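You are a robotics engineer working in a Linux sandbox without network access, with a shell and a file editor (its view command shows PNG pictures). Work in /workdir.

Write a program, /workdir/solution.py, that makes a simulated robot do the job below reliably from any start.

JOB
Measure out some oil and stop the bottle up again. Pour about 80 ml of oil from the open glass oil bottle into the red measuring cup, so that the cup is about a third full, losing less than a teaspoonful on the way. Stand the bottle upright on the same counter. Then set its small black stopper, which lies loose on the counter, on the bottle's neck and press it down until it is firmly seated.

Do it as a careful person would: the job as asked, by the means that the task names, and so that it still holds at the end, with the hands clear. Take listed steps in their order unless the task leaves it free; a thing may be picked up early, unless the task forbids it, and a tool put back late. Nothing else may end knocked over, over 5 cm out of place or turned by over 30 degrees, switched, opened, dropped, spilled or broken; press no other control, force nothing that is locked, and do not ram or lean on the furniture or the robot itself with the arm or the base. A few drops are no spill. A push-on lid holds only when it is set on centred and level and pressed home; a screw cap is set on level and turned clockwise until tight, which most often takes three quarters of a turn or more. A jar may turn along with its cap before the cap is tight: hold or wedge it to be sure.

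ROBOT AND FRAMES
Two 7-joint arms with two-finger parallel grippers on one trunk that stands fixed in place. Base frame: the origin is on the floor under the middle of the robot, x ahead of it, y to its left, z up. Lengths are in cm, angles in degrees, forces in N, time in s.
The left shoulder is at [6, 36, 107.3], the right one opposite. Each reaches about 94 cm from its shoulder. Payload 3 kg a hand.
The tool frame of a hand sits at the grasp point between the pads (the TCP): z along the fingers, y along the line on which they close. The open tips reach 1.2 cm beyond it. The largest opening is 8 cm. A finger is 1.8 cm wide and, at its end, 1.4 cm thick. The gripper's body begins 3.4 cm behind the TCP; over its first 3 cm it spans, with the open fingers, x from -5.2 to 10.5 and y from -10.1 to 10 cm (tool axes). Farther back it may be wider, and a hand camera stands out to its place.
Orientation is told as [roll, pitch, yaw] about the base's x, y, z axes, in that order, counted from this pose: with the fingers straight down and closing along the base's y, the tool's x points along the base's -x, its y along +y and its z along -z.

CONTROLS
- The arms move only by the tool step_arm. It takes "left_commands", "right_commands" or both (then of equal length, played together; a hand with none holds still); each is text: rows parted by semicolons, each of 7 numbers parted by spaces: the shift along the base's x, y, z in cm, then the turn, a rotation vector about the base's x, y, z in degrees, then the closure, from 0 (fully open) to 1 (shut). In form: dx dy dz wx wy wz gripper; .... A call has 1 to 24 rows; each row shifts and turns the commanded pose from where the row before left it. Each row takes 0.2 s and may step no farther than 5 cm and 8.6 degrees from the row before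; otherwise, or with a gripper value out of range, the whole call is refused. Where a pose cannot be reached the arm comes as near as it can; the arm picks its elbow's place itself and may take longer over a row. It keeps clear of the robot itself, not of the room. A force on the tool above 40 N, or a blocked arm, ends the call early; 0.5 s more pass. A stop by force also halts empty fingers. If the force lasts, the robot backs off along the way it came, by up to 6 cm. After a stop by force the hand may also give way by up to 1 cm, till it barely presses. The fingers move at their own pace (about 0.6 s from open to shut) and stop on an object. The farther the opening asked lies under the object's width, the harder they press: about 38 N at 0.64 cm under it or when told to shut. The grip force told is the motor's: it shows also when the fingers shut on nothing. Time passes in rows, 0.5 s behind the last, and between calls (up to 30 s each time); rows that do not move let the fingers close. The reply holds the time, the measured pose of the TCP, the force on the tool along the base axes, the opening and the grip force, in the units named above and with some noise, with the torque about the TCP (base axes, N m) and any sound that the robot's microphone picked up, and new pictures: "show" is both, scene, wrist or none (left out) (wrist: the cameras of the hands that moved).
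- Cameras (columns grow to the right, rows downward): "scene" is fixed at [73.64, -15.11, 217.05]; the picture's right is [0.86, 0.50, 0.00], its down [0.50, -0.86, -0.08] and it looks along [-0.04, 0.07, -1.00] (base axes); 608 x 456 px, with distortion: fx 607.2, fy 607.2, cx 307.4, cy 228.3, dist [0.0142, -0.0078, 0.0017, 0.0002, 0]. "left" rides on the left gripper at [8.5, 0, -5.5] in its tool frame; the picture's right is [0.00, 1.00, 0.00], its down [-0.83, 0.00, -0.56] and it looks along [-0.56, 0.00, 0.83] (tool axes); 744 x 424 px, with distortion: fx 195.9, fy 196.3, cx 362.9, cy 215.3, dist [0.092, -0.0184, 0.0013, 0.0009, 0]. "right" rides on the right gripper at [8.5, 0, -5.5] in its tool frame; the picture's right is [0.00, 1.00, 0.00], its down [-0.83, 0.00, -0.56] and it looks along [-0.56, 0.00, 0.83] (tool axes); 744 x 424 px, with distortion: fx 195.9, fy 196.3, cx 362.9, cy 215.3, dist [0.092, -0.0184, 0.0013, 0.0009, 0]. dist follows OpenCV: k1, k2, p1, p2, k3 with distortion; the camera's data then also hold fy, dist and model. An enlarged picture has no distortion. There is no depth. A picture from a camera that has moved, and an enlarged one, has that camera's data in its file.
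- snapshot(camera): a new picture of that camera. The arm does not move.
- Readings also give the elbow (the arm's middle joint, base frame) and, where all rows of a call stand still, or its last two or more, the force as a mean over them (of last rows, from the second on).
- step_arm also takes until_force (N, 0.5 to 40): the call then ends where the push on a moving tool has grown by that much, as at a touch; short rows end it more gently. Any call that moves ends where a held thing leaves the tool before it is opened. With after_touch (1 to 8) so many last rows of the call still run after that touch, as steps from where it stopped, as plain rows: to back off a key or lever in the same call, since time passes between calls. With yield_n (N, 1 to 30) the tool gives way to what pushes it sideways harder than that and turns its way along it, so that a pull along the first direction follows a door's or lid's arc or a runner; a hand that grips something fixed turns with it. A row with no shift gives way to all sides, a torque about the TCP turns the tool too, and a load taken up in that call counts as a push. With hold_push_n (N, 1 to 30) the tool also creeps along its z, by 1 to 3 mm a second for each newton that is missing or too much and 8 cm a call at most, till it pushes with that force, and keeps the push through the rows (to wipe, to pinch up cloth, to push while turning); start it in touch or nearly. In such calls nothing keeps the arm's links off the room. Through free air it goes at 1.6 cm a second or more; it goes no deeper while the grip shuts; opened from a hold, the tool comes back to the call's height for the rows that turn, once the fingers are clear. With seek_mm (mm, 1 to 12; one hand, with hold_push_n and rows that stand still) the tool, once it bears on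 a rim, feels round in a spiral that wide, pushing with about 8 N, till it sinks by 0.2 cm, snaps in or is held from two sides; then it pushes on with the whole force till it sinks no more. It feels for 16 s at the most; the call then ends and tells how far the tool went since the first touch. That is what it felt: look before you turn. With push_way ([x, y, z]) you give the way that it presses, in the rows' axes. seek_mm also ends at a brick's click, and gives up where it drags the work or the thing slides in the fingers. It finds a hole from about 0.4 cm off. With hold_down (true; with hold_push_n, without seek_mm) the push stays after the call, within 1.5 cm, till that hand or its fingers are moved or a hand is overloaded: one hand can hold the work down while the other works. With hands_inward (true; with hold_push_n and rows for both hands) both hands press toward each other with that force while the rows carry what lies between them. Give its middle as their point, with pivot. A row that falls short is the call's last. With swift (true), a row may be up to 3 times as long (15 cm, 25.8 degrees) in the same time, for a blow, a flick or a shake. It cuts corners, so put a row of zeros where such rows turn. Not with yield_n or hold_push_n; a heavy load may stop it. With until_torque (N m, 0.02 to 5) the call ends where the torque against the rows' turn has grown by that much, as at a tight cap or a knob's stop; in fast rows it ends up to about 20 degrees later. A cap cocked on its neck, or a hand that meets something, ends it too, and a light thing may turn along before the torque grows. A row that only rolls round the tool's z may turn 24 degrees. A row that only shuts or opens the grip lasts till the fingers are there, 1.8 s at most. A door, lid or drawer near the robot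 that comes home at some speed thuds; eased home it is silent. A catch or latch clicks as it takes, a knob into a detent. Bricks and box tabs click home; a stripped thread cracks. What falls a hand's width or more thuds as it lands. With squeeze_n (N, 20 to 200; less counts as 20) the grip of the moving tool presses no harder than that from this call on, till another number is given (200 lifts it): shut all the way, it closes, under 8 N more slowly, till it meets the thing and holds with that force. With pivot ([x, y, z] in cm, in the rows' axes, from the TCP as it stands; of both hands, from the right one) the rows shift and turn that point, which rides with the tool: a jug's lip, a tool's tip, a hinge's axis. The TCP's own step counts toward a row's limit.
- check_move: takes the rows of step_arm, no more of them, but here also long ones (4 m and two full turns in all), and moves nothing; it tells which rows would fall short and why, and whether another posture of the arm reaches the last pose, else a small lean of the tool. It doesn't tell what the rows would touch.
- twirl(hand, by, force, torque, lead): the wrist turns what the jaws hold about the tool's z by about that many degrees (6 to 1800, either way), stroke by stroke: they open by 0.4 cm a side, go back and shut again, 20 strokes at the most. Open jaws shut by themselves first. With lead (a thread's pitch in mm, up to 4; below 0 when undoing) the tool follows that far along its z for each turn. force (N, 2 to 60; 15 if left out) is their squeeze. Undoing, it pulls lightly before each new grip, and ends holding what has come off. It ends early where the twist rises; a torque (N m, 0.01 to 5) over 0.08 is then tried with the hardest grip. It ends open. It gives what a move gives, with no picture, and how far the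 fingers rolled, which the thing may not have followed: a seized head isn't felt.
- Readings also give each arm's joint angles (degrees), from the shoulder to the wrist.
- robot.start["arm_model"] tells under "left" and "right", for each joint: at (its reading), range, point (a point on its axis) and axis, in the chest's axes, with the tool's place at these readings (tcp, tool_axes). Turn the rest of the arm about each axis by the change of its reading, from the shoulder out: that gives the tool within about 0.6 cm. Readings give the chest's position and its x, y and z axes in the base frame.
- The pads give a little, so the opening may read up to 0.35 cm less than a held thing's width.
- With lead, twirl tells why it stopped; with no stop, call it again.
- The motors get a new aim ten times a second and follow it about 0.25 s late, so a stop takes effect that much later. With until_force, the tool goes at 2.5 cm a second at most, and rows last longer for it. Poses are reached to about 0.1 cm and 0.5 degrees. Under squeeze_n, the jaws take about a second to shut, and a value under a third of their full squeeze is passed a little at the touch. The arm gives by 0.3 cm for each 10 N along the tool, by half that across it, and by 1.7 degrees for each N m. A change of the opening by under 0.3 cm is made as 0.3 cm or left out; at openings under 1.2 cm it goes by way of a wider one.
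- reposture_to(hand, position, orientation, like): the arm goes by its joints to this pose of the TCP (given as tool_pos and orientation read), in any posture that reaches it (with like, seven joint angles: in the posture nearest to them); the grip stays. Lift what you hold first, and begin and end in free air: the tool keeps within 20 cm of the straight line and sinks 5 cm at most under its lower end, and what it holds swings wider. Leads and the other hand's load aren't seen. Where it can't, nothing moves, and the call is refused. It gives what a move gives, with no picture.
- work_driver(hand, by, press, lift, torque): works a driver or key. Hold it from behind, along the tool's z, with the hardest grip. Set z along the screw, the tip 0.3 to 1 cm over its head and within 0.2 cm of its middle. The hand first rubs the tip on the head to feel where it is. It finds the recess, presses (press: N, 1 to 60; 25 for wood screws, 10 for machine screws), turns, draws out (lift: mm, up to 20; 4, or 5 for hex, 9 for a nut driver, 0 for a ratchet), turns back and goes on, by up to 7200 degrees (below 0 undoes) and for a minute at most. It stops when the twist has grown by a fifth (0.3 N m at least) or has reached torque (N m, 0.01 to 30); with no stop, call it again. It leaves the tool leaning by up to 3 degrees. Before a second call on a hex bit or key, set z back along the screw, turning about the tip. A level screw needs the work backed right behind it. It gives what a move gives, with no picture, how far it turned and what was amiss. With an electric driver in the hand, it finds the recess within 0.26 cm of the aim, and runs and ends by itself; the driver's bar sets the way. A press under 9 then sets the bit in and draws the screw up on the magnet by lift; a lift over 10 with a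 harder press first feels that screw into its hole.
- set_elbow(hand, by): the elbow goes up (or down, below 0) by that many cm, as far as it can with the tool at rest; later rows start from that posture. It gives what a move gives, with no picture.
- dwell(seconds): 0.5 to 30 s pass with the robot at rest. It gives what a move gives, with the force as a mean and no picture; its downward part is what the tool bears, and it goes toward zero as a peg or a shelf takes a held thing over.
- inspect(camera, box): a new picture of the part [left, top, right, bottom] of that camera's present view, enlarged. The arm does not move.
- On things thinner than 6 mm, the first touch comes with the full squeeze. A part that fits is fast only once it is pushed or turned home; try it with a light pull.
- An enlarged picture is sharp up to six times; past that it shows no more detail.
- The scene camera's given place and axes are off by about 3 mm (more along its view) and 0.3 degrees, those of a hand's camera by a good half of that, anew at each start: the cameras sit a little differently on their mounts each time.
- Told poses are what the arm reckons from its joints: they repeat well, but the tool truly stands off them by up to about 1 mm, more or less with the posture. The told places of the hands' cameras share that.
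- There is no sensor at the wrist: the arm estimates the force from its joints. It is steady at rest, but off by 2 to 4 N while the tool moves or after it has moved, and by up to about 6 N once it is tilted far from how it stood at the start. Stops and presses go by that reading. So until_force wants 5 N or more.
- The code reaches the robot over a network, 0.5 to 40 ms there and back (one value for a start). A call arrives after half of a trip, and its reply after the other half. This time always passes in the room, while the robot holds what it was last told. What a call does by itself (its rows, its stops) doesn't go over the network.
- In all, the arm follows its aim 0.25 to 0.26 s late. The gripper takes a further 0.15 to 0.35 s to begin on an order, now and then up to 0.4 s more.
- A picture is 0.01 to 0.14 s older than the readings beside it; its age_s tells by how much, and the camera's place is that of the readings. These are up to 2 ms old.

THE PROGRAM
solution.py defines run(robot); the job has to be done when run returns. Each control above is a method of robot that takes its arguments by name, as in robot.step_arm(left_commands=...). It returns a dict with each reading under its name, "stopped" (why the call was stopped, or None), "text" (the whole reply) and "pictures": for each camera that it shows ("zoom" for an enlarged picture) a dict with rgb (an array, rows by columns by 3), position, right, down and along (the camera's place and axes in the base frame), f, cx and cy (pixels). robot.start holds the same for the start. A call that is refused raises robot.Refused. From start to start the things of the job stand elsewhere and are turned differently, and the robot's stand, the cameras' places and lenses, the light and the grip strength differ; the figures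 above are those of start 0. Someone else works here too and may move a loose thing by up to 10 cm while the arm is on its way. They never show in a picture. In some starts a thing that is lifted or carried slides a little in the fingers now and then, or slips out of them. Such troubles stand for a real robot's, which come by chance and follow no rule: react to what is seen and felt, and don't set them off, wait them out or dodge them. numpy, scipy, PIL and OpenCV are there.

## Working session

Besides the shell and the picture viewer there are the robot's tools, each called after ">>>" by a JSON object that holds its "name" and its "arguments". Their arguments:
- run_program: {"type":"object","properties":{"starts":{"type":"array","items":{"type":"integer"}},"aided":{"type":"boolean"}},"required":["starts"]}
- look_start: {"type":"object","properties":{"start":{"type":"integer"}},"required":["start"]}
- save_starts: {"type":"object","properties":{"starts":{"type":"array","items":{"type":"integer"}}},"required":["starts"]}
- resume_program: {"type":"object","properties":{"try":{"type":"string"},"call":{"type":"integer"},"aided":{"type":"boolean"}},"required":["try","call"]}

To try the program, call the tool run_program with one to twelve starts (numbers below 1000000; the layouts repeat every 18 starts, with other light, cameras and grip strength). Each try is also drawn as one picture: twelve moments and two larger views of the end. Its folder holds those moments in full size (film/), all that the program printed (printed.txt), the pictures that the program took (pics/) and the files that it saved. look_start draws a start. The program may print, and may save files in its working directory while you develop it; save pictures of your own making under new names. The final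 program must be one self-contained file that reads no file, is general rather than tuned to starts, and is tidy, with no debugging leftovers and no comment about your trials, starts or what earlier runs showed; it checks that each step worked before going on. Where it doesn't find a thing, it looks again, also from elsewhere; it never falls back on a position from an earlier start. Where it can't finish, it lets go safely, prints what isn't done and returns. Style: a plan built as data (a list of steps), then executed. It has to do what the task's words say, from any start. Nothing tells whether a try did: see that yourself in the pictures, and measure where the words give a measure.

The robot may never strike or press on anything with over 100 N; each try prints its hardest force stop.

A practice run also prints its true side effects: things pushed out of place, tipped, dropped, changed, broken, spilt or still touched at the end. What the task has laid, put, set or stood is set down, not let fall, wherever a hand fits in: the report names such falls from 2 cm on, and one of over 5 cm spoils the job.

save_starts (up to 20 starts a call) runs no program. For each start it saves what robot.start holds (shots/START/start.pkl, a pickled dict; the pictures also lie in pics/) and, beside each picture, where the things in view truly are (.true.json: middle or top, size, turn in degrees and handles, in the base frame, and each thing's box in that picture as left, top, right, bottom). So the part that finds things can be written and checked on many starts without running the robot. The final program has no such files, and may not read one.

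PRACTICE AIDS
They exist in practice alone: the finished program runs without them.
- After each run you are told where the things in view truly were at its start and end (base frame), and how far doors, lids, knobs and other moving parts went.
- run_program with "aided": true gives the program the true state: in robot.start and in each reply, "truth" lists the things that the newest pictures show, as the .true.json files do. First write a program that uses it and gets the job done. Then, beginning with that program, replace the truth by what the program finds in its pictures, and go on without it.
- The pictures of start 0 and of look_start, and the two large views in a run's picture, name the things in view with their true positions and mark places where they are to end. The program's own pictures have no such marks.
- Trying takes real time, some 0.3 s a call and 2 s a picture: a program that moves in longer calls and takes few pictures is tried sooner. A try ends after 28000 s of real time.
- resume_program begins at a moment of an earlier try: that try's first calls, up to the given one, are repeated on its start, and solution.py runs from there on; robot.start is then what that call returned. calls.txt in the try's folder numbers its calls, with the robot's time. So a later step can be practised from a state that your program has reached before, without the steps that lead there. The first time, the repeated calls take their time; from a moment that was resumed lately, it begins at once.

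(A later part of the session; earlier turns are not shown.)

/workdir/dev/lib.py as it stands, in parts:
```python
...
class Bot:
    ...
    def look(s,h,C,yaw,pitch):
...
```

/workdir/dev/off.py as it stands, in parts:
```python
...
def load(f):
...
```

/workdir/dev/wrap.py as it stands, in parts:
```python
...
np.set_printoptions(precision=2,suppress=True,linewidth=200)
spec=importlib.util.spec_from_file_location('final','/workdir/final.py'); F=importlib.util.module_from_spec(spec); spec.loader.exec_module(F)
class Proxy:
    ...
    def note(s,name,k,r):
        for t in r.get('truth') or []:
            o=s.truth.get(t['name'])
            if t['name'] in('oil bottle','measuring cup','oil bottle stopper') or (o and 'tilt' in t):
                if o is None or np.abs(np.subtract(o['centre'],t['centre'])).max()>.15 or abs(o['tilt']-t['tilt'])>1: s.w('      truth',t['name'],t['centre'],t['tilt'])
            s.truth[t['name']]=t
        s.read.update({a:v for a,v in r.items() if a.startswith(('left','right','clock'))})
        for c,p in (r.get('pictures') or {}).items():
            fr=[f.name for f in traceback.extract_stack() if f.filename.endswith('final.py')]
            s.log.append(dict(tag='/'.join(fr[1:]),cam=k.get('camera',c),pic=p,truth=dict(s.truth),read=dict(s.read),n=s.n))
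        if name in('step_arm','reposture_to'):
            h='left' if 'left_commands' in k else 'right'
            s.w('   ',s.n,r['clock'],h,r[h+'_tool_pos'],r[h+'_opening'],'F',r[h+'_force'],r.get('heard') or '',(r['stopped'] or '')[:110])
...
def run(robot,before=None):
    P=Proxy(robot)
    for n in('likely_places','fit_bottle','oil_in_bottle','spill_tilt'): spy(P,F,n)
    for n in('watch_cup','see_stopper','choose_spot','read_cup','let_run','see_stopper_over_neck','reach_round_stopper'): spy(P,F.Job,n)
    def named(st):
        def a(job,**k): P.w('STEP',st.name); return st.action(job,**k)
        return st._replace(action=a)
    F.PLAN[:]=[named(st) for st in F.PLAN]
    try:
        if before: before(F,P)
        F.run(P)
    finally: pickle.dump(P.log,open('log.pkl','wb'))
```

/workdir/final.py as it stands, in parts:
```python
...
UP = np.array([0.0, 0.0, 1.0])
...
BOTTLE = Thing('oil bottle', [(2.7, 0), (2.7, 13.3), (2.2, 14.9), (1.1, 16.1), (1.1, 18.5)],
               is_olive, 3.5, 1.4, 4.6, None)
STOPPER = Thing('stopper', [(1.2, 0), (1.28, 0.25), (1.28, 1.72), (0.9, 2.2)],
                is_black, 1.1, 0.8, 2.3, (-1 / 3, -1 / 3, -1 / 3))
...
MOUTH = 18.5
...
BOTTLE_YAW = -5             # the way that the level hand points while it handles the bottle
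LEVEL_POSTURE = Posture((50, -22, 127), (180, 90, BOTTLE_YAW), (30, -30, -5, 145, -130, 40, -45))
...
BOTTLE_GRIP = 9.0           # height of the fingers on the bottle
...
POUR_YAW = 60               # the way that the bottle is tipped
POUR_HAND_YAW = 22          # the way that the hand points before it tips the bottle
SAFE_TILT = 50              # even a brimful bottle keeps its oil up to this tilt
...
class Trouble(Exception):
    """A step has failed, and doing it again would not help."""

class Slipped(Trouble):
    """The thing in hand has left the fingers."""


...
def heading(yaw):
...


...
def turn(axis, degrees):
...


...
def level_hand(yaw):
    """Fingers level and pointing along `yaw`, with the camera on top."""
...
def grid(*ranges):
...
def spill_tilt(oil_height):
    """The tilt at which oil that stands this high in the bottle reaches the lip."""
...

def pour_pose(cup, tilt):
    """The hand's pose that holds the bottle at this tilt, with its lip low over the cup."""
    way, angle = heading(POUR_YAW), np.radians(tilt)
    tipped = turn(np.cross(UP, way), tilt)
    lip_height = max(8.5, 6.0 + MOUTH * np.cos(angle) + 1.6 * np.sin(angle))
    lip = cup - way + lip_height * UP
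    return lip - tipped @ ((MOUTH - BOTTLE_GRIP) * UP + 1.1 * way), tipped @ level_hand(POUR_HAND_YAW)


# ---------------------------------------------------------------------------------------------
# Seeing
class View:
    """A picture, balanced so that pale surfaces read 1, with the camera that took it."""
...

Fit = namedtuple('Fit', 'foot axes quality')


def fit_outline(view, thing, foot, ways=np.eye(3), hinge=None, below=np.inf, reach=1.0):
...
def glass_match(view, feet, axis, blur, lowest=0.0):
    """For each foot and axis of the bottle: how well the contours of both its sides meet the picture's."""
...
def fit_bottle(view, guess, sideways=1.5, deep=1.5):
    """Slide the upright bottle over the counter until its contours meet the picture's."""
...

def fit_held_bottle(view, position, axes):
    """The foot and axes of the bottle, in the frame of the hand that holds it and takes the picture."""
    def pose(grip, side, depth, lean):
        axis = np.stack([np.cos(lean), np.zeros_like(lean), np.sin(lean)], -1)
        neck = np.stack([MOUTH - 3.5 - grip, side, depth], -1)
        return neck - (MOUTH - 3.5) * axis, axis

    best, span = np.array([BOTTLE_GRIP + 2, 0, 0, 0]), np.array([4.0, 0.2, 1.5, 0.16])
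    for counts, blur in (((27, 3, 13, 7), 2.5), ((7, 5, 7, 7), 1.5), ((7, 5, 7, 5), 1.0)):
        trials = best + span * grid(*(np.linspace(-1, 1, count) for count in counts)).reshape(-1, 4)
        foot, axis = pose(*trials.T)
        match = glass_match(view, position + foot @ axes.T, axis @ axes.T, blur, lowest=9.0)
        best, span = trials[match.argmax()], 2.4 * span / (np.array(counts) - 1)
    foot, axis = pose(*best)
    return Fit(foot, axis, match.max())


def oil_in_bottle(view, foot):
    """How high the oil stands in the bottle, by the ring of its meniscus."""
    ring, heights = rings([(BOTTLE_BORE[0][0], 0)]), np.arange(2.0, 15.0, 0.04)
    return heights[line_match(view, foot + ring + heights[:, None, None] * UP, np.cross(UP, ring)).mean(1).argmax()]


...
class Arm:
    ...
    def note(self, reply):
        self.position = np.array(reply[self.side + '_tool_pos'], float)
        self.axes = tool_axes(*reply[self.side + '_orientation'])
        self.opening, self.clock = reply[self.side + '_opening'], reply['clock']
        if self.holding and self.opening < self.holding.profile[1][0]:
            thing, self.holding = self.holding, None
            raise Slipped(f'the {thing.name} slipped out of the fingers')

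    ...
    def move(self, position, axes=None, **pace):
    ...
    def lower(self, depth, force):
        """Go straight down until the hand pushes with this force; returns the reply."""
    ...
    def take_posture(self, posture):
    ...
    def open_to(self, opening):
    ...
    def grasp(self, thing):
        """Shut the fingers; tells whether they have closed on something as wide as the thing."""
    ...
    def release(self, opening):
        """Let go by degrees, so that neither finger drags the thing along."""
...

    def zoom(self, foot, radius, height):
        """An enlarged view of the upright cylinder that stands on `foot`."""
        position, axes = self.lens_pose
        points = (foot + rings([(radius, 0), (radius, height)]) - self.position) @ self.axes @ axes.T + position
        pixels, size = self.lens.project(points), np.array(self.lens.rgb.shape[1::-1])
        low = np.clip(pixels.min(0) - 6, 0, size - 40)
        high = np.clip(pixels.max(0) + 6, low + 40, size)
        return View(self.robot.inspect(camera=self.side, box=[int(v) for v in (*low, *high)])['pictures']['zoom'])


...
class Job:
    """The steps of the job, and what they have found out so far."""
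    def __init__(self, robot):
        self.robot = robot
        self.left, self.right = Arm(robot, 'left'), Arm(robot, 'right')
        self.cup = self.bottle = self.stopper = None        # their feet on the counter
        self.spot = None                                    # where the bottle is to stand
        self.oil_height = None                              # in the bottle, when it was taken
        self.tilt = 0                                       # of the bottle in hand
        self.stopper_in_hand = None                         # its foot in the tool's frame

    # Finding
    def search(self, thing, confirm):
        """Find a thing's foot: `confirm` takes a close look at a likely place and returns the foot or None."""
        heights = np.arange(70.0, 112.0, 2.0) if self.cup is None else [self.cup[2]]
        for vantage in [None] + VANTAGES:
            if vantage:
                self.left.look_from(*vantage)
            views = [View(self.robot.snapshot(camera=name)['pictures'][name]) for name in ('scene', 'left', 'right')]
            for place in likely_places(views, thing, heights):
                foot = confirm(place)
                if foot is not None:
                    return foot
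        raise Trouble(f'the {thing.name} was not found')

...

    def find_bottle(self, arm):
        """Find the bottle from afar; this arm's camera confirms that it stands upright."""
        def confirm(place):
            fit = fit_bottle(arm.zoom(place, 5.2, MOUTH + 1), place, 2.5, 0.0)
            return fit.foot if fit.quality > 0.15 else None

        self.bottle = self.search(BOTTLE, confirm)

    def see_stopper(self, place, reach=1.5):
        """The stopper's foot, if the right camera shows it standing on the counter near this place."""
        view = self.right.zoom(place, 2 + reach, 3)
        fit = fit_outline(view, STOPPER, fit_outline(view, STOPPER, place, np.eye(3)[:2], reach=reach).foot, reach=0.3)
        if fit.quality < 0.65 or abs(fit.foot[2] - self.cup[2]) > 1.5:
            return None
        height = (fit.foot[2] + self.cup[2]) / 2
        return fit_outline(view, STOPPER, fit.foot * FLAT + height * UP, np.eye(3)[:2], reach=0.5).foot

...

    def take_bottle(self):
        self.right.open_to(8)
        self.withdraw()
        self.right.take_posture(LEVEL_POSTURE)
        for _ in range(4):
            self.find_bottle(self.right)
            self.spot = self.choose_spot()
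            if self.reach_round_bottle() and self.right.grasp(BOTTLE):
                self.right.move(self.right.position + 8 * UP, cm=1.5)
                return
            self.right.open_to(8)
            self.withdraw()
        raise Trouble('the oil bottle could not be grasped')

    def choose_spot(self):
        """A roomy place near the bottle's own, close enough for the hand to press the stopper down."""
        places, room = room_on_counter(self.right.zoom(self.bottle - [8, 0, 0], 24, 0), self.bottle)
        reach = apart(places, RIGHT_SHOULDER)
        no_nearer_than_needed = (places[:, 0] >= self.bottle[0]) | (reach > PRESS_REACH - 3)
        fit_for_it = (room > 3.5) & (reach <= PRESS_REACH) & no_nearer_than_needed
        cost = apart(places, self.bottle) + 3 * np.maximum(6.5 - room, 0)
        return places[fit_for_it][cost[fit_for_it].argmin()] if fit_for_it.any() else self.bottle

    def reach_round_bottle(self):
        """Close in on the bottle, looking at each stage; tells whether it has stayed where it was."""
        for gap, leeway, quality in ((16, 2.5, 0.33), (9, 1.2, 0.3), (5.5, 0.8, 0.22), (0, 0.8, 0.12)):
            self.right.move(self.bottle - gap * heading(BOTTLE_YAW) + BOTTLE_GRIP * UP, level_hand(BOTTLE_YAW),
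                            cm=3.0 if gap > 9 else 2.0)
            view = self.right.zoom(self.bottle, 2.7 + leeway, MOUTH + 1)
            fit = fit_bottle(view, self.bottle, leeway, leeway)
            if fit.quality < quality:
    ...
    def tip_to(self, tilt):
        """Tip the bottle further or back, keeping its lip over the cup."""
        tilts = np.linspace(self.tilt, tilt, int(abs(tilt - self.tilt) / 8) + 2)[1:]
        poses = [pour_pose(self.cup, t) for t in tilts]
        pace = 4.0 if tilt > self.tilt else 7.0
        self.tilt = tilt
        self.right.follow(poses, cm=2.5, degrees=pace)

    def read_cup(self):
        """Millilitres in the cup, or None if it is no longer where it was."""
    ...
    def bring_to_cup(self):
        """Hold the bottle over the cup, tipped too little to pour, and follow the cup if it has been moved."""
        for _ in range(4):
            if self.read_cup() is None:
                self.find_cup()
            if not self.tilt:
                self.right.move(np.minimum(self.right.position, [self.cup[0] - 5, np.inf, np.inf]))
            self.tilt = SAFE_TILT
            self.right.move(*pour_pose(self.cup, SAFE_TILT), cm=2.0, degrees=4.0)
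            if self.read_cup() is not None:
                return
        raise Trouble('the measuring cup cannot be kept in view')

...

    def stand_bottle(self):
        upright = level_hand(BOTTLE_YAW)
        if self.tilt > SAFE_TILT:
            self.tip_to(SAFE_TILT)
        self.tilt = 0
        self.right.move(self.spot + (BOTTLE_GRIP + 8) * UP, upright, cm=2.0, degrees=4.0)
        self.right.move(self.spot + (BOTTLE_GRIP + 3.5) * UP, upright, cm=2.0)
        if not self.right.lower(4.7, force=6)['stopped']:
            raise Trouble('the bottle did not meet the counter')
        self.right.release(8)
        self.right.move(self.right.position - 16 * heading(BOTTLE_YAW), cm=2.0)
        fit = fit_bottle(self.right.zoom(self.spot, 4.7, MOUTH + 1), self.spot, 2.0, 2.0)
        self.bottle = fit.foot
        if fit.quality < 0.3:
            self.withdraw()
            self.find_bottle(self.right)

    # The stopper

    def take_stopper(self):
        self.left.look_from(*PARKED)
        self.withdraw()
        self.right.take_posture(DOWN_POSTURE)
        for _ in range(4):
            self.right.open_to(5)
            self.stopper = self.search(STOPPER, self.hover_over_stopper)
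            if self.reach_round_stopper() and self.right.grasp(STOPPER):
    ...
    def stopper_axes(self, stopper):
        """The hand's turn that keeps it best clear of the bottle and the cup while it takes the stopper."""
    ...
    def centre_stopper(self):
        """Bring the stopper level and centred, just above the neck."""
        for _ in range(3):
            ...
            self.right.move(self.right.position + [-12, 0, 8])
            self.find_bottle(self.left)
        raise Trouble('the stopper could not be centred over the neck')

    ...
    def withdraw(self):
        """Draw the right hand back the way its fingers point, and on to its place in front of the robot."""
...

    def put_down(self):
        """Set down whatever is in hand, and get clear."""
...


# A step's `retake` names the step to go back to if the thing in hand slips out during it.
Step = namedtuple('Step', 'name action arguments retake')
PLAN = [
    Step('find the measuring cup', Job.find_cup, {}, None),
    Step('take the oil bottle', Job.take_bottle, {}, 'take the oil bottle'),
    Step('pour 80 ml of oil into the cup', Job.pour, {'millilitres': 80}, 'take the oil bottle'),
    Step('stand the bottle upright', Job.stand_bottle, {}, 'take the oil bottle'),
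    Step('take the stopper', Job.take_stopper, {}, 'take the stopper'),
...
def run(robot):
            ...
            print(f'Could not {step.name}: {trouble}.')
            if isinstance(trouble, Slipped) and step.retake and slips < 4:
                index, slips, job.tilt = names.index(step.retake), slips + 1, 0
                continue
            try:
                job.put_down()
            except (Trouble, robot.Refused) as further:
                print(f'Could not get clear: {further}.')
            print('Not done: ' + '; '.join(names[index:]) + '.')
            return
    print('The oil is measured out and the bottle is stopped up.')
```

```bash
cd /workdir; python - <<'E'
s=open('final.py').read()
def rep(a,b,n=1):
    global s
    assert s.count(a)==n,(a,s.count(a))
    s=s.replace(a,b)
a=s.index('def fit_held_bottle('); b=s.index('def oil_in_bottle(')
s=s[:a]+'''def fit_held_bottle(view, position, axes):
    """How the bottle sits in the frame of the hand that holds it and takes the picture."""
    def pose(grip, side, depth, lean):
        axis = np.stack([np.cos(lean), np.zeros_like(lean), np.sin(lean)], -1)
        return np.stack([15 - grip, side, depth], -1) - 15 * axis, axis

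    best = np.array([BOTTLE_GRIP + 2.5, 0, 0, 0])
    for spans, counts, blur, lowest in (((4, 0.35, 1.6, 0), (33, 13, 17, 1), 2.0, 12),
                                        ((0.4, 0.06, 0.5, 0.12), (7, 5, 9, 9), 1.4, 9),
                                        ((0.1, 0.03, 0.15, 0.03), (5, 5, 5, 5), 1.0, 9)):
        trials = best + grid(*(np.linspace(-span, span, count) for span, count in zip(spans, counts))).reshape(-1, 4)
        foot, axis = pose(*trials.T)
        match = glass_match(view, position + foot @ axes.T, axis @ axes.T, blur, lowest)
        best = trials[match.argmax()]
    return Fit(pose(*best)[0] * [1, 0, 1], turn(np.array([0, 1, 0]), -np.degrees(best[3])), match.max())


'''+s[b:]
a=s.index('def pour_pose('); b=s.index('# ---',a)
s=s[:a]+'''def pour_pose(cup, tilt):
    """The bottle's foot and the turn of a hand square on it that put its lip low over the cup at this tilt."""
    way, angle = heading(POUR_YAW), np.radians(tilt)
    tipped = turn(np.cross(UP, way), tilt)
    lip_height = max(8.5, 6.0 + MOUTH * np.cos(angle) + 1.6 * np.sin(angle))
    lip = cup - 0.5 * way + lip_height * UP
    return lip - tipped @ (MOUTH * UP + 1.1 * way), tipped @ level_hand(POUR_HAND_YAW)


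'''+s[b:]
rep('''class Slipped(Trouble):
    """The thing in hand has left the fingers."""''','''class Slipped(Trouble):
    """The thing in hand has left the fingers, or has slid so far that it must be taken anew."""''')
rep('''        if self.holding and self.opening < self.holding.profile[1][0]:''','''        if self.holding and self.opening < 1.4:''')
rep('''    def zoom(self, foot, radius, height):''','''    def snapshot(self):
        return View(self.robot.snapshot(camera=self.side)['pictures'][self.side])

    def zoom(self, foot, radius, height):''')
rep('''views = [View(self.robot.snapshot(camera=name)['pictures'][name]) for name in ('scene', 'left', 'right')]''',
    '''scene = View(self.robot.snapshot(camera='scene')['pictures']['scene'])
            views = [scene, self.left.snapshot(), self.right.snapshot()]''')
rep('''        self.tilt = 0                                       # of the bottle in hand
''','''        self.tilt = 0                                       # of the bottle in hand
        self.grip = None                                    # how the bottle sits in the tool's frame
''')
a=s.index('    def find_bottle('); b=s.index('    def see_stopper(')
s=s[:a]+'''    def see_bottle(self, arm, place):
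        """The bottle's foot, if this arm's camera shows it standing upright near this place."""
        fit = fit_bottle(arm.zoom(place, 5.2, MOUTH + 1), place, 2.5, 0.0)
        return fit.foot if fit.quality > 0.15 else None

    def face_bottle(self, place):
        """Point the level right hand at the place from afar, so that no finger hides it, and look."""
        x, _, z = LEVEL_POSTURE.position
        y = place[1] + (x - place[0]) * np.tan(np.radians(BOTTLE_YAW))
        self.right.move([x, np.clip(y, -45, 5), z], level_hand(BOTTLE_YAW), within=6.0)
        return self.see_bottle(self.right, place)

'''+s[b:]
a=s.index('    def take_bottle('); b=s.index('    def choose_spot(')
s=s[:a]+'''    def take_bottle(self):
        self.right.open_to(8)
        self.withdraw()
        self.right.take_posture(LEVEL_POSTURE)
        for _ in range(4):
            self.bottle = self.search(BOTTLE, self.face_bottle)
            self.spot = self.choose_spot()
            if self.reach_round_bottle() and self.right.grasp(BOTTLE):
                self.right.move(self.right.position + 8 * UP, cm=1.5)
                if self.see_grip() < 2:
                    return
                self.set_bottle_down(9.5)
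            self.right.open_to(8)
            self.withdraw()
        raise Trouble('the oil bottle could not be grasped')

    def see_grip(self):
        """Note how the bottle sits in the fingers; returns how far it has slid, or infinity if it is not seen."""
        fit = fit_held_bottle(self.right.snapshot(), self.right.position, self.right.axes)
        if fit.quality < 0.25:
            return np.inf
        self.grip = fit
        return np.linalg.norm(fit.foot + BOTTLE_GRIP * fit.axes[:, 0])

    def holding_bottle(self, foot, axes):
        """The hand's pose that brings the held bottle to this foot, turned as a hand square on it would be."""
        axes = axes @ self.grip.axes.T
        return foot - axes @ self.grip.foot, axes

'''+s[b:]
rep('''poses = [pour_pose(self.cup, t) for t in tilts]''','''poses = [self.holding_bottle(*pour_pose(self.cup, t)) for t in tilts]''')
rep('''            self.right.move(*pour_pose(self.cup, SAFE_TILT), cm=2.0, degrees=4.0)
''','''            self.right.move(*self.holding_bottle(*pour_pose(self.cup, SAFE_TILT)), cm=2.0, degrees=4.0)
            if self.see_grip() > 3:
                raise Slipped('the oil bottle has slid in the fingers')
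''')
a=s.index('    def stand_bottle('); b=s.index('    # The stopper\n')
s=s[:a]+'''    def stand_bottle(self):
        upright = level_hand(BOTTLE_YAW)
        if self.tilt > SAFE_TILT:
            self.tip_to(SAFE_TILT)
        self.tilt = 0
        self.right.move(*self.holding_bottle(self.spot + 8 * UP, upright), cm=2.0, degrees=4.0)
        if self.see_grip() < np.inf:
            self.right.move(*self.holding_bottle(self.spot + 2 * UP, upright), cm=1.5)
        self.set_bottle_down(9.5)
        self.right.move(self.right.position - 16 * heading(BOTTLE_YAW), level_hand(BOTTLE_YAW), cm=2.0)
        fit = fit_bottle(self.right.zoom(self.spot, 4.7, MOUTH + 1), self.spot, 2.0, 2.0)
        self.bottle = fit.foot
        if fit.quality < 0.3:
            self.withdraw()
            self.bottle = self.search(BOTTLE, self.face_bottle)

    def set_bottle_down(self):
        """Lower the upright bottle until the counter bears it, and let go."""
        depth = self.right.position[2] - (self.cup[2] + BOTTLE_GRIP - 1.5)
        if not self.right.lower(depth, force=6)['stopped']:
            raise Trouble('the bottle did not meet the counter')
        self.right.release(8)

'''.replace('set_bottle_down(9.5)','set_bottle_down()')+s[b:]
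rep('self.set_bottle_down(9.5)','self.set_bottle_down()')
rep('''            self.find_bottle(self.left)''','''            self.bottle = self.search(BOTTLE, lambda place: self.see_bottle(self.left, place))''')
rep('''            if isinstance(trouble, Slipped) and step.retake and slips < 4:
                index, slips, job.tilt = names.index(step.retake), slips + 1, 0
                continue
            try:
                job.put_down()
            except (Trouble, robot.Refused) as further:
                print(f'Could not get clear: {further}.')
            print('Not done: ' + '; '.join(names[index:]) + '.')
            return
''','''            if job.get_clear() and isinstance(trouble, Slipped) and step.retake and slips < 4:
                index, slips = names.index(step.retake), slips + 1
            else:
                print('Not done: ' + '; '.join(names[index:]) + '.')
                return
''')
a=s.index('    def put_down('); b=s.index("# A step's `retake`")
s=s[:a]+'''    def put_stopper_back(self):
        self.right.move(self.right.position + 3 * UP, within=3.0)
        self.right.move(self.stopper + (MOUTH + 5) * UP, self.stopper_axes(self.stopper), within=3.0)
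        self.right.move(self.stopper + 4.5 * UP)
        self.right.lower(4.0, force=6)
        self.right.release(5)
        self.right.move(self.stopper + 24 * UP, within=3.0)

    def get_clear(self):
        """Set down whatever is in hand and withdraw; tells whether that has worked."""
        try:
            if self.right.holding is BOTTLE:
                self.stand_bottle()
            elif self.right.holding is STOPPER:
                self.put_stopper_back()
            self.tilt = 0
            self.withdraw()
        except (Trouble, self.robot.Refused) as trouble:
            print(f'Could not get clear: {trouble}.')
            return False
        return True


'''+s[b:]
rep('''        self.grip = None                                    # how the bottle sits in the tool's frame
''','''        self.grip = SQUARE_GRIP                             # how the bottle sits in the tool's frame
''')
rep('''Fit = namedtuple('Fit', 'foot axes quality')
''','''Fit = namedtuple('Fit', 'foot axes quality')
SQUARE_GRIP = Fit(np.array([-BOTTLE_GRIP, 0, 0]), np.eye(3), 1.0)
''')
open('final.py','w').write(s)

w=open('dev/wrap.py').read()
w=w.replace("""            if t['name'] in('oil bottle','measuring cup','oil bottle stopper') or (o and 'tilt' in t):""","""            if t['name'] in('oil bottle','measuring cup','oil bottle stopper'):""")
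w=w.replace("'fit_bottle',","'fit_bottle','fit_held_bottle',").replace("'watch_cup',","'watch_cup','see_grip',")
open('dev/wrap.py','w').write(w)
E
cat > dev/exp1.py <<'E'
import numpy as np
def before(F,P):
    k=int(abs(P.start['right_tool_pos'][0])*100)%4
    P.w('VARIANT',k); print('variant',k)
    lr=F.Job.let_run
    def let_run(s,tilt,ml):
        t=lr(s,tilt,ml-12); out=[]
        def rd(): out.append((round(s.right.clock,1),round(s.tilt,1),round(s.read_cup(),1)))
        rd()
        if k==0:
            for d in (1,1,1,1,2,2,4,8,10,10): s.tip_to(s.tilt-d); rd()
        elif k==1:
            for d in (4,4,4,8,10,10): s.tip_to(s.tilt-d); rd()
        elif k==2:
            for d in (10,0,0,10,10,10): s.tip_to(s.tilt-d); rd()
        else:
            for d in (0,0,0,0,0,0,40,0): s.tip_to(s.tilt-d); rd()
        s.tip_to(50); rd(); s.robot.dwell(seconds=3); rd()
        print(out); return t
    F.Job.let_run=let_run
    F.Job.pour=lambda s,millilitres:(s.bring_to_cup(),s.let_run(max(50,F.spill_tilt(s.oil_height)-2),80))
    F.PLAN[2]=F.PLAN[2]._replace(action=F.Job.pour)
E
cat > solution.py <<'E'
import sys; sys.path.insert(0,'/workdir/dev')
import importlib, wrap, exp1
def run(robot):
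    importlib.reload(wrap); importlib.reload(exp1); wrap.run(robot,exp1.before)
E
python -c "import final"; awk 'length>120' final.py
```

```text
            return min(clearance(yaw, self.bottle, 2.7, 10.1), clearance(yaw, self.cup, 4.5, 7), 3) - abs(yaw - 15) / 200
```

>>> {"name": "run_program", "arguments": {"starts": [2001,2007,2008,2009,2010,2011], "aided": true}}

```text
start 2001: the program ran to its end; ended at 144 s after 197 calls; force stops 0; side effects: none; picture: runs/012_start2001/film.png
truly, at the start (base frame, cm): oil bottle middle [71.7, -7.5, 100.7], turned 108.0 degrees; measuring cup middle [71.9, 16.1, 94.0], turned -94.0 degrees; right counter top [90.0, -25.0, 91.5], turned -90.0 degrees; oil bottle stopper middle [68.1, 1.0, 92.6], turned -90.0 degrees; small cup middle [81.1, 4.5, 93.8], turned -90.0 degrees
truly, at the end (base frame, cm): oil bottle middle [71.9, -7.7, 100.7], turned 105.0 degrees; measuring cup middle [71.9, 16.1, 94.0], turned -94.0 degrees; right counter top [90.0, -25.0, 91.5], turned -90.0 degrees; oil bottle stopper middle [71.9, -7.7, 111.1], turned -24.0 degrees; pepper mill top middle [93.6, 14.7, 102.7], turned to -0.0 degrees (shut 0.0, open 360.0); salt mill top middle [93.3, 8.6, 102.7], turned to 0.0 degrees (shut 0.0, open 360.0); small cup middle [81.1, 4.5, 93.8], turned -90.0 degrees; pepper mill middle [93.6, 14.7, 95.9], turned -90.0 degrees; salt mill middle [93.3, 8.6, 95.9], turned -90.0 degrees; canister lid middle [100.4, 4.6, 110.1], turned -90.0 degrees
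truly, parts that move: pepper mill top turns from 0 (shut) to 360 (open) degrees: -0 at the start, -0 to -0 on the way, -0 at the end; salt mill top turns from 0 (shut) to 360 (open) degrees: 0 at the start, 0 to 0 on the way, 0 at the end
variant 1
[(71.1, np.float64(94.3), np.float64(65.9)), (72.1, np.float64(90.3), np.float64(68.0)), (73.0, np.float64(86.3), np.float64(74.2)), (73.8, np.float64(82.3), np.float64(74.2)), (74.8, np.float64(74.3), np.float64(74.2)), (75.9, np.float64(64.3), np.float64(74.2)), (76.9, np.float64(54.3), np.float64(74.2)), (77.7, 50, np.float64(74.2)), (77.7, 50, np.float64(74.2))]
The oil is measured out and the bottle is stopped up.

start 2007: the program ran to its end; ended at 141 s after 191 calls; force stops 0; side effects: none; picture: runs/012_start2007/film.png
truly, at the start (base frame, cm): oil bottle middle [88.0, -14.5, 100.7], turned 170.0 degrees; measuring cup middle [74.2, 10.2, 94.0], turned 94.0 degrees; right counter top [90.0, -30.0, 91.5], turned -90.0 degrees; tea towel middle [86.0, -32.8, 91.8], its own corners [[69.3, -21.4, 91.6], [69.5, -21.9, 91.8], [70.2, -21.8, 91.9], [70.6, -21.8, 92.1]], 27% lying open; oil bottle stopper middle [66.4, -4.0, 92.6], turned -90.0 degrees; toaster cancel button middle [87.5, -53.0, 95.3], slid to -0.0 (shut 0.0, open 0.2)
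truly, at the end (base frame, cm): oil bottle middle [78.7, -14.0, 100.7], turned 171.0 degrees; measuring cup middle [74.2, 10.2, 94.0], turned 94.0 degrees; right counter top [90.0, -30.0, 91.5], turned -90.0 degrees; oil bottle stopper middle [78.7, -14.0, 111.1], turned -82.0 degrees; pepper mill top middle [91.9, 9.7, 102.7], turned to -0.0 degrees (shut 0.0, open 360.0); salt mill top middle [91.6, 3.6, 102.7], turned to -0.0 degrees (shut 0.0, open 360.0); pepper mill middle [91.9, 9.7, 95.9], turned -90.0 degrees; small cup middle [79.4, -0.5, 93.8], turned -90.0 degrees; salt mill middle [91.6, 3.6, 95.9], turned -90.0 degrees; canister lid middle [98.7, -0.4, 110.1], turned -90.0 degrees
truly, parts that move: toaster cancel button slides from 0 (shut) to 2 (open) mm: -0 at the start, -0 to -0 on the way, -0 at the end; pepper mill top turns from 0 (shut) to 360 (open) degrees: -0 at the start, -0 to -0 on the way, -0 at the end; salt mill top turns from 0 (shut) to 360 (open) degrees: -0 at the start, -0 to -0 on the way, -0 at the end; front right burner knob turns from 0 (shut) to 270 (open) degrees: 0 at the start, 0 to 0 on the way, 0 at the end
variant 3
[(66.6, np.float64(90.0), np.float64(65.4)), (67.5, np.float64(90.0), np.float64(67.0)), (68.3, np.float64(90.0), np.float64(69.5)), (69.1, np.float64(90.0), np.float64(68.5)), (69.9, np.float64(90.0), np.float64(69.0)), (70.7, np.float64(90.0), np.float64(70.6)), (71.5, np.float64(90.0), np.float64(72.6)), (73.3, np.float64(50.0), np.float64(79.8)), (74.1, np.float64(50.0), np.float64(79.8)), (74.9, 50, np.float64(79.8)), (74.9, 50, np.float64(79.8))]
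The oil is measured out and the bottle is stopped up.

start 2008: the program ran to its end; ended at 136 s after 185 calls; force stops 0; side effects: none; picture: runs/012_start2008/film.png
truly, at the start (base frame, cm): oil bottle middle [73.1, -12.5, 100.7], turned 18.0 degrees; measuring cup middle [74.3, 11.1, 94.0], turned -100.0 degrees; right counter top [90.0, -30.0, 91.5], turned -90.0 degrees; oil bottle stopper middle [67.6, -4.0, 92.6], turned -90.0 degrees; small cup middle [80.6, -0.5, 93.8], turned -90.0 degrees; pepper mill top middle [93.1, 9.7, 102.7], turned to -0.0 degrees (shut 0.0, open 360.0); salt mill top middle [92.8, 3.6, 102.7], turned to 0.0 degrees (shut 0.0, open 360.0); pepper mill middle [93.1, 9.7, 95.9], turned -90.0 degrees
truly, at the end (base frame, cm): oil bottle middle [73.5, -12.5, 100.7], turned 19.0 degrees; measuring cup middle [74.3, 11.1, 94.0], turned -100.0 degrees; right counter top [90.0, -30.0, 91.5], turned -90.0 degrees; oil bottle stopper middle [73.5, -12.5, 111.1], turned -25.0 degrees; pepper mill top middle [93.1, 9.7, 102.7], turned to -0.0 degrees (shut 0.0, open 360.0); salt mill top middle [92.8, 3.6, 102.7], turned to 0.0 degrees (shut 0.0, open 360.0); small cup middle [80.6, -0.5, 93.8], turned -90.0 degrees; pepper mill middle [93.1, 9.7, 95.9], turned -90.0 degrees; salt mill middle [92.8, 3.6, 95.9], turned -90.0 degrees; canister lid middle [99.9, -0.4, 110.1], turned -90.0 degrees
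truly, parts that move: pepper mill top turns from 0 (shut) to 360 (open) degrees: -0 at the start, -0 to -0 on the way, -0 at the end; salt mill top turns from 0 (shut) to 360 (open) degrees: 0 at the start, 0 to 0 on the way, 0 at the end
variant 0
[(62.0, np.float64(88.3), np.float64(65.4)), (62.8, np.float64(87.3), np.float64(66.4)), (63.6, np.float64(86.3), np.float64(67.5)), (64.4, np.float64(85.3), np.float64(67.5)), (65.2, np.float64(84.3), np.float64(74.2)), (66.0, np.float64(82.3), np.float64(74.2)), (66.8, np.float64(80.3), np.float64(74.2)), (67.5, np.float64(76.3), np.float64(74.2)), (68.5, np.float64(68.3), np.float64(74.2)), (69.5, np.float64(58.3), np.float64(74.2)), (70.6, np.float64(48.3), np.float64(74.2)), (71.3, 50, np.float64(74.2)), (71.3, 50, np.float64(74.2))]
The oil is measured out and the bottle is stopped up.

start 2009: the program ran to its end; ended at 138 s after 183 calls; force stops 0; side effects: none; picture: runs/012_start2009/film.png
truly, at the start (base frame, cm): oil bottle middle [78.4, -17.2, 100.7], turned 67.0 degrees; measuring cup middle [72.9, 8.9, 94.0], turned -105.0 degrees; right counter top [85.0, -30.0, 91.5], turned -90.0 degrees; pepper mill top middle [87.7, 9.7, 102.7], turned to -0.0 degrees (shut 0.0, open 360.0); salt mill top middle [87.4, 3.6, 102.7], turned to -0.0 degrees (shut 0.0, open 360.0); small cup middle [75.2, -0.5, 93.8], turned -90.0 degrees; pepper mill middle [87.7, 9.7, 95.9], turned -90.0 degrees; oil bottle stopper middle [62.2, -4.0, 92.6], turned -90.0 degrees; canister lid middle [94.5, -0.4, 110.1], turned -90.0 degrees; salt mill middle [87.4, 3.6, 95.9], turned -90.0 degrees; ladle middle [104.0, 3.7, 102.7], turned 82.0 degrees
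truly, at the end (base frame, cm): oil bottle middle [79.9, -15.0, 100.7], turned 67.0 degrees; measuring cup middle [72.9, 8.9, 94.0], turned -105.0 degrees; right counter top [85.0, -30.0, 91.5], turned -90.0 degrees; pepper mill top middle [87.7, 9.7, 102.7], turned to -0.0 degrees (shut 0.0, open 360.0); oil bottle stopper middle [79.9, -15.0, 111.1], turned -95.0 degrees; salt mill top middle [87.4, 3.6, 102.7], turned to -0.0 degrees (shut 0.0, open 360.0); pepper mill middle [87.7, 9.7, 95.9], turned -90.0 degrees; small cup middle [75.2, -0.5, 93.8], turned -90.0 degrees; canister lid middle [94.5, -0.4, 110.1], turned -90.0 degrees; salt mill middle [87.4, 3.6, 95.9], turned -90.0 degrees; ladle middle [104.0, 3.7, 102.7], turned 82.0 degrees; steel canister middle [94.5, -0.4, 100.5], turned -90.0 degrees
truly, parts that move: pepper mill top turns from 0 (shut) to 360 (open) degrees: -0 at the start, -0 to -0 on the way, -0 at the end; salt mill top turns from 0 (shut) to 360 (open) degrees: -0 at the start, -0 to -0 on the way, -0 at the end; front right burner knob turns from 0 (shut) to 270 (open) degrees: 0 at the start, 0 to 0 on the way, 0 at the end
variant 1
[(65.8, np.float64(89.6), np.float64(63.3)), (66.7, np.float64(85.6), np.float64(66.4)), (67.5, np.float64(81.6), np.float64(73.6)), (68.3, np.float64(77.6), np.float64(73.6)), (69.2, np.float64(69.6), np.float64(73.6)), (70.2, np.float64(59.6), np.float64(73.6)), (71.2, np.float64(49.6), np.float64(73.6)), (72.0, 50, np.float64(73.6)), (72.0, 50, np.float64(74.2))]
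The oil is measured out and the bottle is stopped up.

start 2010: the program ran to its end; ended at 146 s after 205 calls; force stops 0; side effects: none; picture: runs/012_start2010/film.png
truly, at the start (base frame, cm): oil bottle middle [90.3, -20.9, 100.7], turned 151.0 degrees; measuring cup middle [77.5, 3.9, 94.0], turned -105.0 degrees; right counter top [90.0, -35.0, 91.5], turned -90.0 degrees
truly, at the end (base frame, cm): oil bottle middle [80.6, -19.8, 100.7], turned 151.0 degrees; measuring cup middle [77.5, 3.9, 94.0], turned -105.0 degrees; right counter top [90.0, -35.0, 91.5], turned -90.0 degrees; oil bottle stopper middle [80.6, -19.8, 111.1], turned -107.0 degrees; pepper mill top middle [92.3, 4.7, 102.7], turned to -0.0 degrees (shut 0.0, open 360.0); salt mill top middle [92.0, -1.4, 102.7], turned to -0.0 degrees (shut 0.0, open 360.0); pepper mill middle [92.3, 4.7, 95.9], turned -90.0 degrees; small cup middle [79.8, -5.5, 93.8], turned -90.0 degrees; salt mill middle [92.0, -1.4, 95.9], turned -90.0 degrees
truly, parts that move: pepper mill top turns from 0 (shut) to 360 (open) degrees: -0 at the start, -0 to -0 on the way, -0 at the end; salt mill top turns from 0 (shut) to 360 (open) degrees: -0 at the start, -0 to -0 on the way, -0 at the end; front right burner knob turns from 0 (shut) to 270 (open) degrees: 0 at the start, 0 to 0 on the way, 0 at the end
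variant 0
[(66.1, np.float64(87.5), np.float64(67.0)), (67.0, np.float64(86.5), np.float64(67.5)), (67.8, np.float64(85.5), np.float64(67.5)), (68.5, np.float64(84.5), np.float64(67.5)), (69.3, np.float64(83.5), np.float64(67.5)), (70.1, np.float64(81.5), np.float64(75.2)), (70.9, np.float64(79.5), np.float64(75.2)), (71.7, np.float64(75.5), np.float64(75.2)), (72.8, np.float64(67.5), np.float64(75.2)), (73.8, np.float64(57.5), np.float64(75.2)), (74.8, np.float64(47.5), np.float64(75.2)), (75.8, 50, np.float64(75.2)), (75.8, 50, np.float64(75.2))]
The oil is measured out and the bottle is stopped up.

start 2011: the program ran to its end; ended at 141 s after 182 calls; force stops 0; side effects: none; picture: runs/012_start2011/film.png
truly, at the start (base frame, cm): oil bottle middle [81.1, -14.0, 100.7], turned -66.0 degrees; measuring cup middle [82.7, 7.8, 94.0], turned -105.0 degrees; right counter top [90.0, -30.0, 91.5], turned -90.0 degrees
truly, at the end (base frame, cm): oil bottle middle [79.2, -13.9, 100.7], turned -66.0 degrees; measuring cup middle [82.7, 7.8, 94.0], turned -105.0 degrees; right counter top [90.0, -30.0, 91.5], turned -90.0 degrees; oil bottle stopper middle [79.2, -13.9, 111.1], turned -38.0 degrees; pepper mill top middle [97.5, 8.6, 102.7], turned to 0.0 degrees (shut 0.0, open 360.0); salt mill top middle [97.2, 2.5, 102.7], turned to 0.0 degrees (shut 0.0, open 360.0); small cup middle [85.0, -1.6, 93.8], turned -90.0 degrees; pepper mill middle [97.5, 8.6, 95.9], turned -90.0 degrees
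truly, parts that move: pepper mill top turns from 0 (shut) to 360 (open) degrees: 0 at the start, 0 to 0 on the way, 0 at the end; salt mill top turns from 0 (shut) to 360 (open) degrees: 0 at the start, 0 to 0 on the way, 0 at the end; front right burner knob turns from 0 (shut) to 270 (open) degrees: 0 at the start, 0 to 0 on the way, 0 at the end; back right burner knob turns from 0 (shut) to 270 (open) degrees: 0 at the start, 0 to 0 on the way, 0 at the end
variant 1
[(65.1, np.float64(88.4), np.float64(65.4)), (66.2, np.float64(84.4), np.float64(67.0)), (67.0, np.float64(80.4), np.float64(74.2)), (67.8, np.float64(76.4), np.float64(74.2)), (68.8, np.float64(68.4), np.float64(74.2)), (69.8, np.float64(58.4), np.float64(74.2)), (70.9, np.float64(48.4), np.float64(74.2)), (71.7, 50, np.float64(74.2)), (71.7, 50, np.float64(74.2))]
The oil is measured out and the bottle is stopped up.
```

```bash
cd /workdir; for d in runs/012_*; do echo $d $(grep -E 'oil_in_bottle|spill_tilt' $d/trace.txt | awk '{printf "%.1f ",$3}'); grep -E 'fit_held' $d/trace.txt | cut -c20-; done; grep -n -E 'STEP|truth|see_grip' runs/012_start2007/trace.txt | head -24; cat runs/012_start2007/calls.txt | sed -n 20,40p | cut -c1-150
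```

```text
runs/012_start2001 11.6 11.6 80.0
[16] (array([-9.35,  0.  ,  0.45]), 0.44)
[18] (array([-9.52,  0.  , -0.15]), 0.32)
[82] (array([-10.15,   0.  ,   0.35]), 0.43)
runs/012_start2007 11.8 11.9 80.0
[16] (array([-8.99, -0.  , -0.37]), 0.39)
[18] (array([-9.  , -0.  , -0.07]), 0.39)
[76] (array([-8.98, -0.  ,  0.55]), 0.37)
runs/012_start2008 11.9 12.0 80.0
[16] (array([-9.05, -0.  ,  0.18]), 0.38)
[18] (array([-9.03, -0.  ,  0.65]), 0.38)
[76] (array([-9.1 , -0.  ,  0.62]), 0.36)
runs/012_start2009 12.1 12.1 79.0
[16] (array([-8.76, -0.  ,  0.02]), 0.47)
[18] (array([-8.86, -0.  , -0.4 ]), 0.45)
[75] (array([-8.88, -0.  , -0.03]), 0.41)
runs/012_start2010 12.4 12.4 78.0
[16] (array([-8.32, -0.  , -0.27]), 0.43)
[18] (array([-8.28, -0.  ,  0.15]), 0.41)
[78] (array([-8.33, -0.  ,  0.17]), 0.37)
runs/012_start2011 12.0 12.0 79.0
[16] (array([-8.91, -0.  , -0.22]), 0.39)
[18] (array([-9.  , -0.  ,  0.37]), 0.39)
[73] (array([-8.96, -0.  ,  0.3 ]), 0.37)
1:      truth oil bottle [88.0, -14.5, 100.7] 0
2:      truth measuring cup [74.2, 10.2, 94.0] 0
3:      truth oil bottle stopper [66.4, -4.0, 92.6] 0
5:STEP find the measuring cup
9:STEP take the oil bottle
27:      truth oil bottle [88.0, -14.2, 100.8] 1
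29:      truth oil bottle [88.0, -14.2, 108.7] 1
32:   see_grip [16] 0.1050077134816902
34:      truth oil bottle [71.6, -14.2, 108.7] 1
36:      truth oil bottle [72.6, 2.9, 105.7] 49
39:   see_grip [18] 0.06000717136100061
42:      truth oil bottle [71.8, 1.7, 102.5] 77
53:      truth oil bottle [71.9, 1.7, 102.1] 80
58:      truth oil bottle [71.8, 1.8, 101.9] 82
63:      truth oil bottle [71.9, 1.8, 101.7] 83
70:      truth oil bottle [71.8, 1.8, 101.3] 84
75:      truth oil bottle [71.8, 1.8, 101.2] 86
96:      truth oil bottle [71.8, 1.8, 101.4] 88
99:      truth oil bottle [71.9, 1.8, 101.2] 87
106:      truth oil bottle [71.9, 1.7, 101.3] 88
109:      truth oil bottle [71.8, 1.9, 101.4] 88
140:      truth oil bottle [71.9, 1.8, 101.6] 89
157:      truth oil bottle [72.4, 2.9, 105.9] 49
165:STEP stand the bottle upright
20 17.8 s inspect
21 19.0 s step_arm
22 19.0 s inspect
23 21.2 s step_arm
24 22.9 s step_arm
25 22.9 s snapshot
26 23.3 s inspect
27 25.2 s step_arm
28 28.6 s step_arm
29 28.6 s snapshot
30 29.0 s inspect
31 31.2 s step_arm
32 31.2 s inspect
33 32.0 s step_arm
34 32.0 s inspect
35 32.8 s step_arm
36 32.8 s inspect
37 33.6 s step_arm
38 33.6 s inspect
39 34.4 s step_arm
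40 34.4 s inspect
```

```bash
cd /workdir; for d in runs/01[012]_*; do echo $d $(grep -E 'watch_cup' $d/trace.txt) $(python -c "
import pickle,numpy as np
L=pickle.load(open('$d/log.pkl','rb')); t=L[-1]['truth']; c=t['measuring cup']; a=np.radians(c['yaw']+90)
print(np.round([c['centre'][0]-2.95*np.cos(a),c['centre'][1]-2.95*np.sin(a)],2),c['yaw'],t['oil bottle']['size'],t['oil bottle stopper']['size'])"); done; grep -E 'truth oil bottle \[|fit_held' runs/012_start2001/trace.txt | tail -22 | tr -s ' ' | tr '\n' ';'
```

```text
runs/010_start1007 watch_cup [6] [68.77 9.75 91.53] [68.95 9.66] -105.0 [5.4, 5.4, 18.5] [2.6, 2.6, 2.2]
runs/011_start2000 watch_cup [6] [80.18 11.39 91.49] [80.15 11.5 ] 90.0 [5.4, 5.4, 18.5] [2.6, 2.6, 2.2]
runs/011_start2001 watch_cup [6] [68.69 16.12 91.55] [68.96 16.31] -94.0 [5.4, 5.4, 18.5] [2.6, 2.6, 2.2]
runs/011_start2002 watch_cup [6] [69.64 9.41 91.2 ] [69.75 9.66] -105.0 [5.4, 5.4, 18.5] [2.6, 2.6, 2.2]
runs/011_start2003 watch_cup [6] [82.27 4.47 91.35] [82.35 4.66] -105.0 [5.4, 5.4, 18.5] [2.6, 2.6, 2.2]
runs/011_start2004 watch_cup [6] [79.98 14.57 91.47] [80.05 14.66] -105.0 [5.4, 5.4, 18.5] [2.6, 2.6, 2.2]
runs/011_start2005 watch_cup [6] [84.27 9.35 91.39] [84.14 9.44] 85.0 [5.4, 5.4, 18.5] [2.6, 2.6, 2.2]
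runs/011_start2006 watch_cup [6] [71.83 14.56 91.49] [72.05 14.66] -105.0 [5.4, 5.4, 18.5] [2.6, 2.6, 2.2]
runs/011_start2007 watch_cup [6] [77.05 10.19 91.69] [77.14 10.41] 94.0 [5.4, 5.4, 18.5] [2.6, 2.6, 2.2]
runs/012_start2001 watch_cup [6] [68.67 16.11 91.72] [68.96 16.31] -94.0 [5.4, 5.4, 18.5] [2.6, 2.6, 2.2]
runs/012_start2007 watch_cup [6] [77.03 10.21 91.64] [77.14 10.41] 94.0 [5.4, 5.4, 18.5] [2.6, 2.6, 2.2]
runs/012_start2008 watch_cup [6] [71.11 11.6 91.5 ] [71.39 11.61] -100.0 [5.4, 5.4, 18.5] [2.6, 2.6, 2.2]
runs/012_start2009 watch_cup [6] [69.7 9.56 91.65] [70.05 9.66] -105.0 [5.4, 5.4, 18.5] [2.6, 2.6, 2.2]
runs/012_start2010 watch_cup [6] [74.36 4.13 91.11] [74.65 4.66] -105.0 [5.4, 5.4, 18.5] [2.6, 2.6, 2.2]
runs/012_start2011 watch_cup [6] [79.44 8.34 91.45] [79.85 8.56] -105.0 [5.4, 5.4, 18.5] [2.6, 2.6, 2.2]
 truth oil bottle [63.5, 7.8, 102.1] 75; truth oil bottle [63.5, 7.7, 102.0] 77; truth oil bottle [63.6, 7.8, 101.8] 78; truth oil bottle [63.6, 7.7, 101.5] 79; truth oil bottle [63.7, 7.7, 101.3] 81; truth oil bottle [63.5, 7.8, 101.2] 82; truth oil bottle [63.6, 7.8, 102.0] 87; truth oil bottle [63.5, 7.9, 101.8] 86; truth oil bottle [63.7, 7.9, 102.0] 87; truth oil bottle [63.8, 7.8, 102.1] 88; truth oil bottle [63.6, 7.9, 102.1] 88; truth oil bottle [63.5, 7.8, 101.6] 85; truth oil bottle [63.6, 7.8, 101.3] 81; truth oil bottle [63.5, 7.7, 101.8] 77; truth oil bottle [63.7, 7.9, 103.2] 69; truth oil bottle [63.8, 8.0, 104.4] 59; truth oil bottle [64.1, 8.7, 105.5] 49; truth oil bottle [64.2, 8.9, 106.0] 45; truth oil bottle [71.4, -7.7, 108.5] 5; fit_held_bottle [82] (array([-10.15, 0. , 0.35]), 0.43); truth oil bottle [71.8, -7.7, 103.1] 1; truth oil bottle [71.8, -7.7, 100.8] 0;
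```

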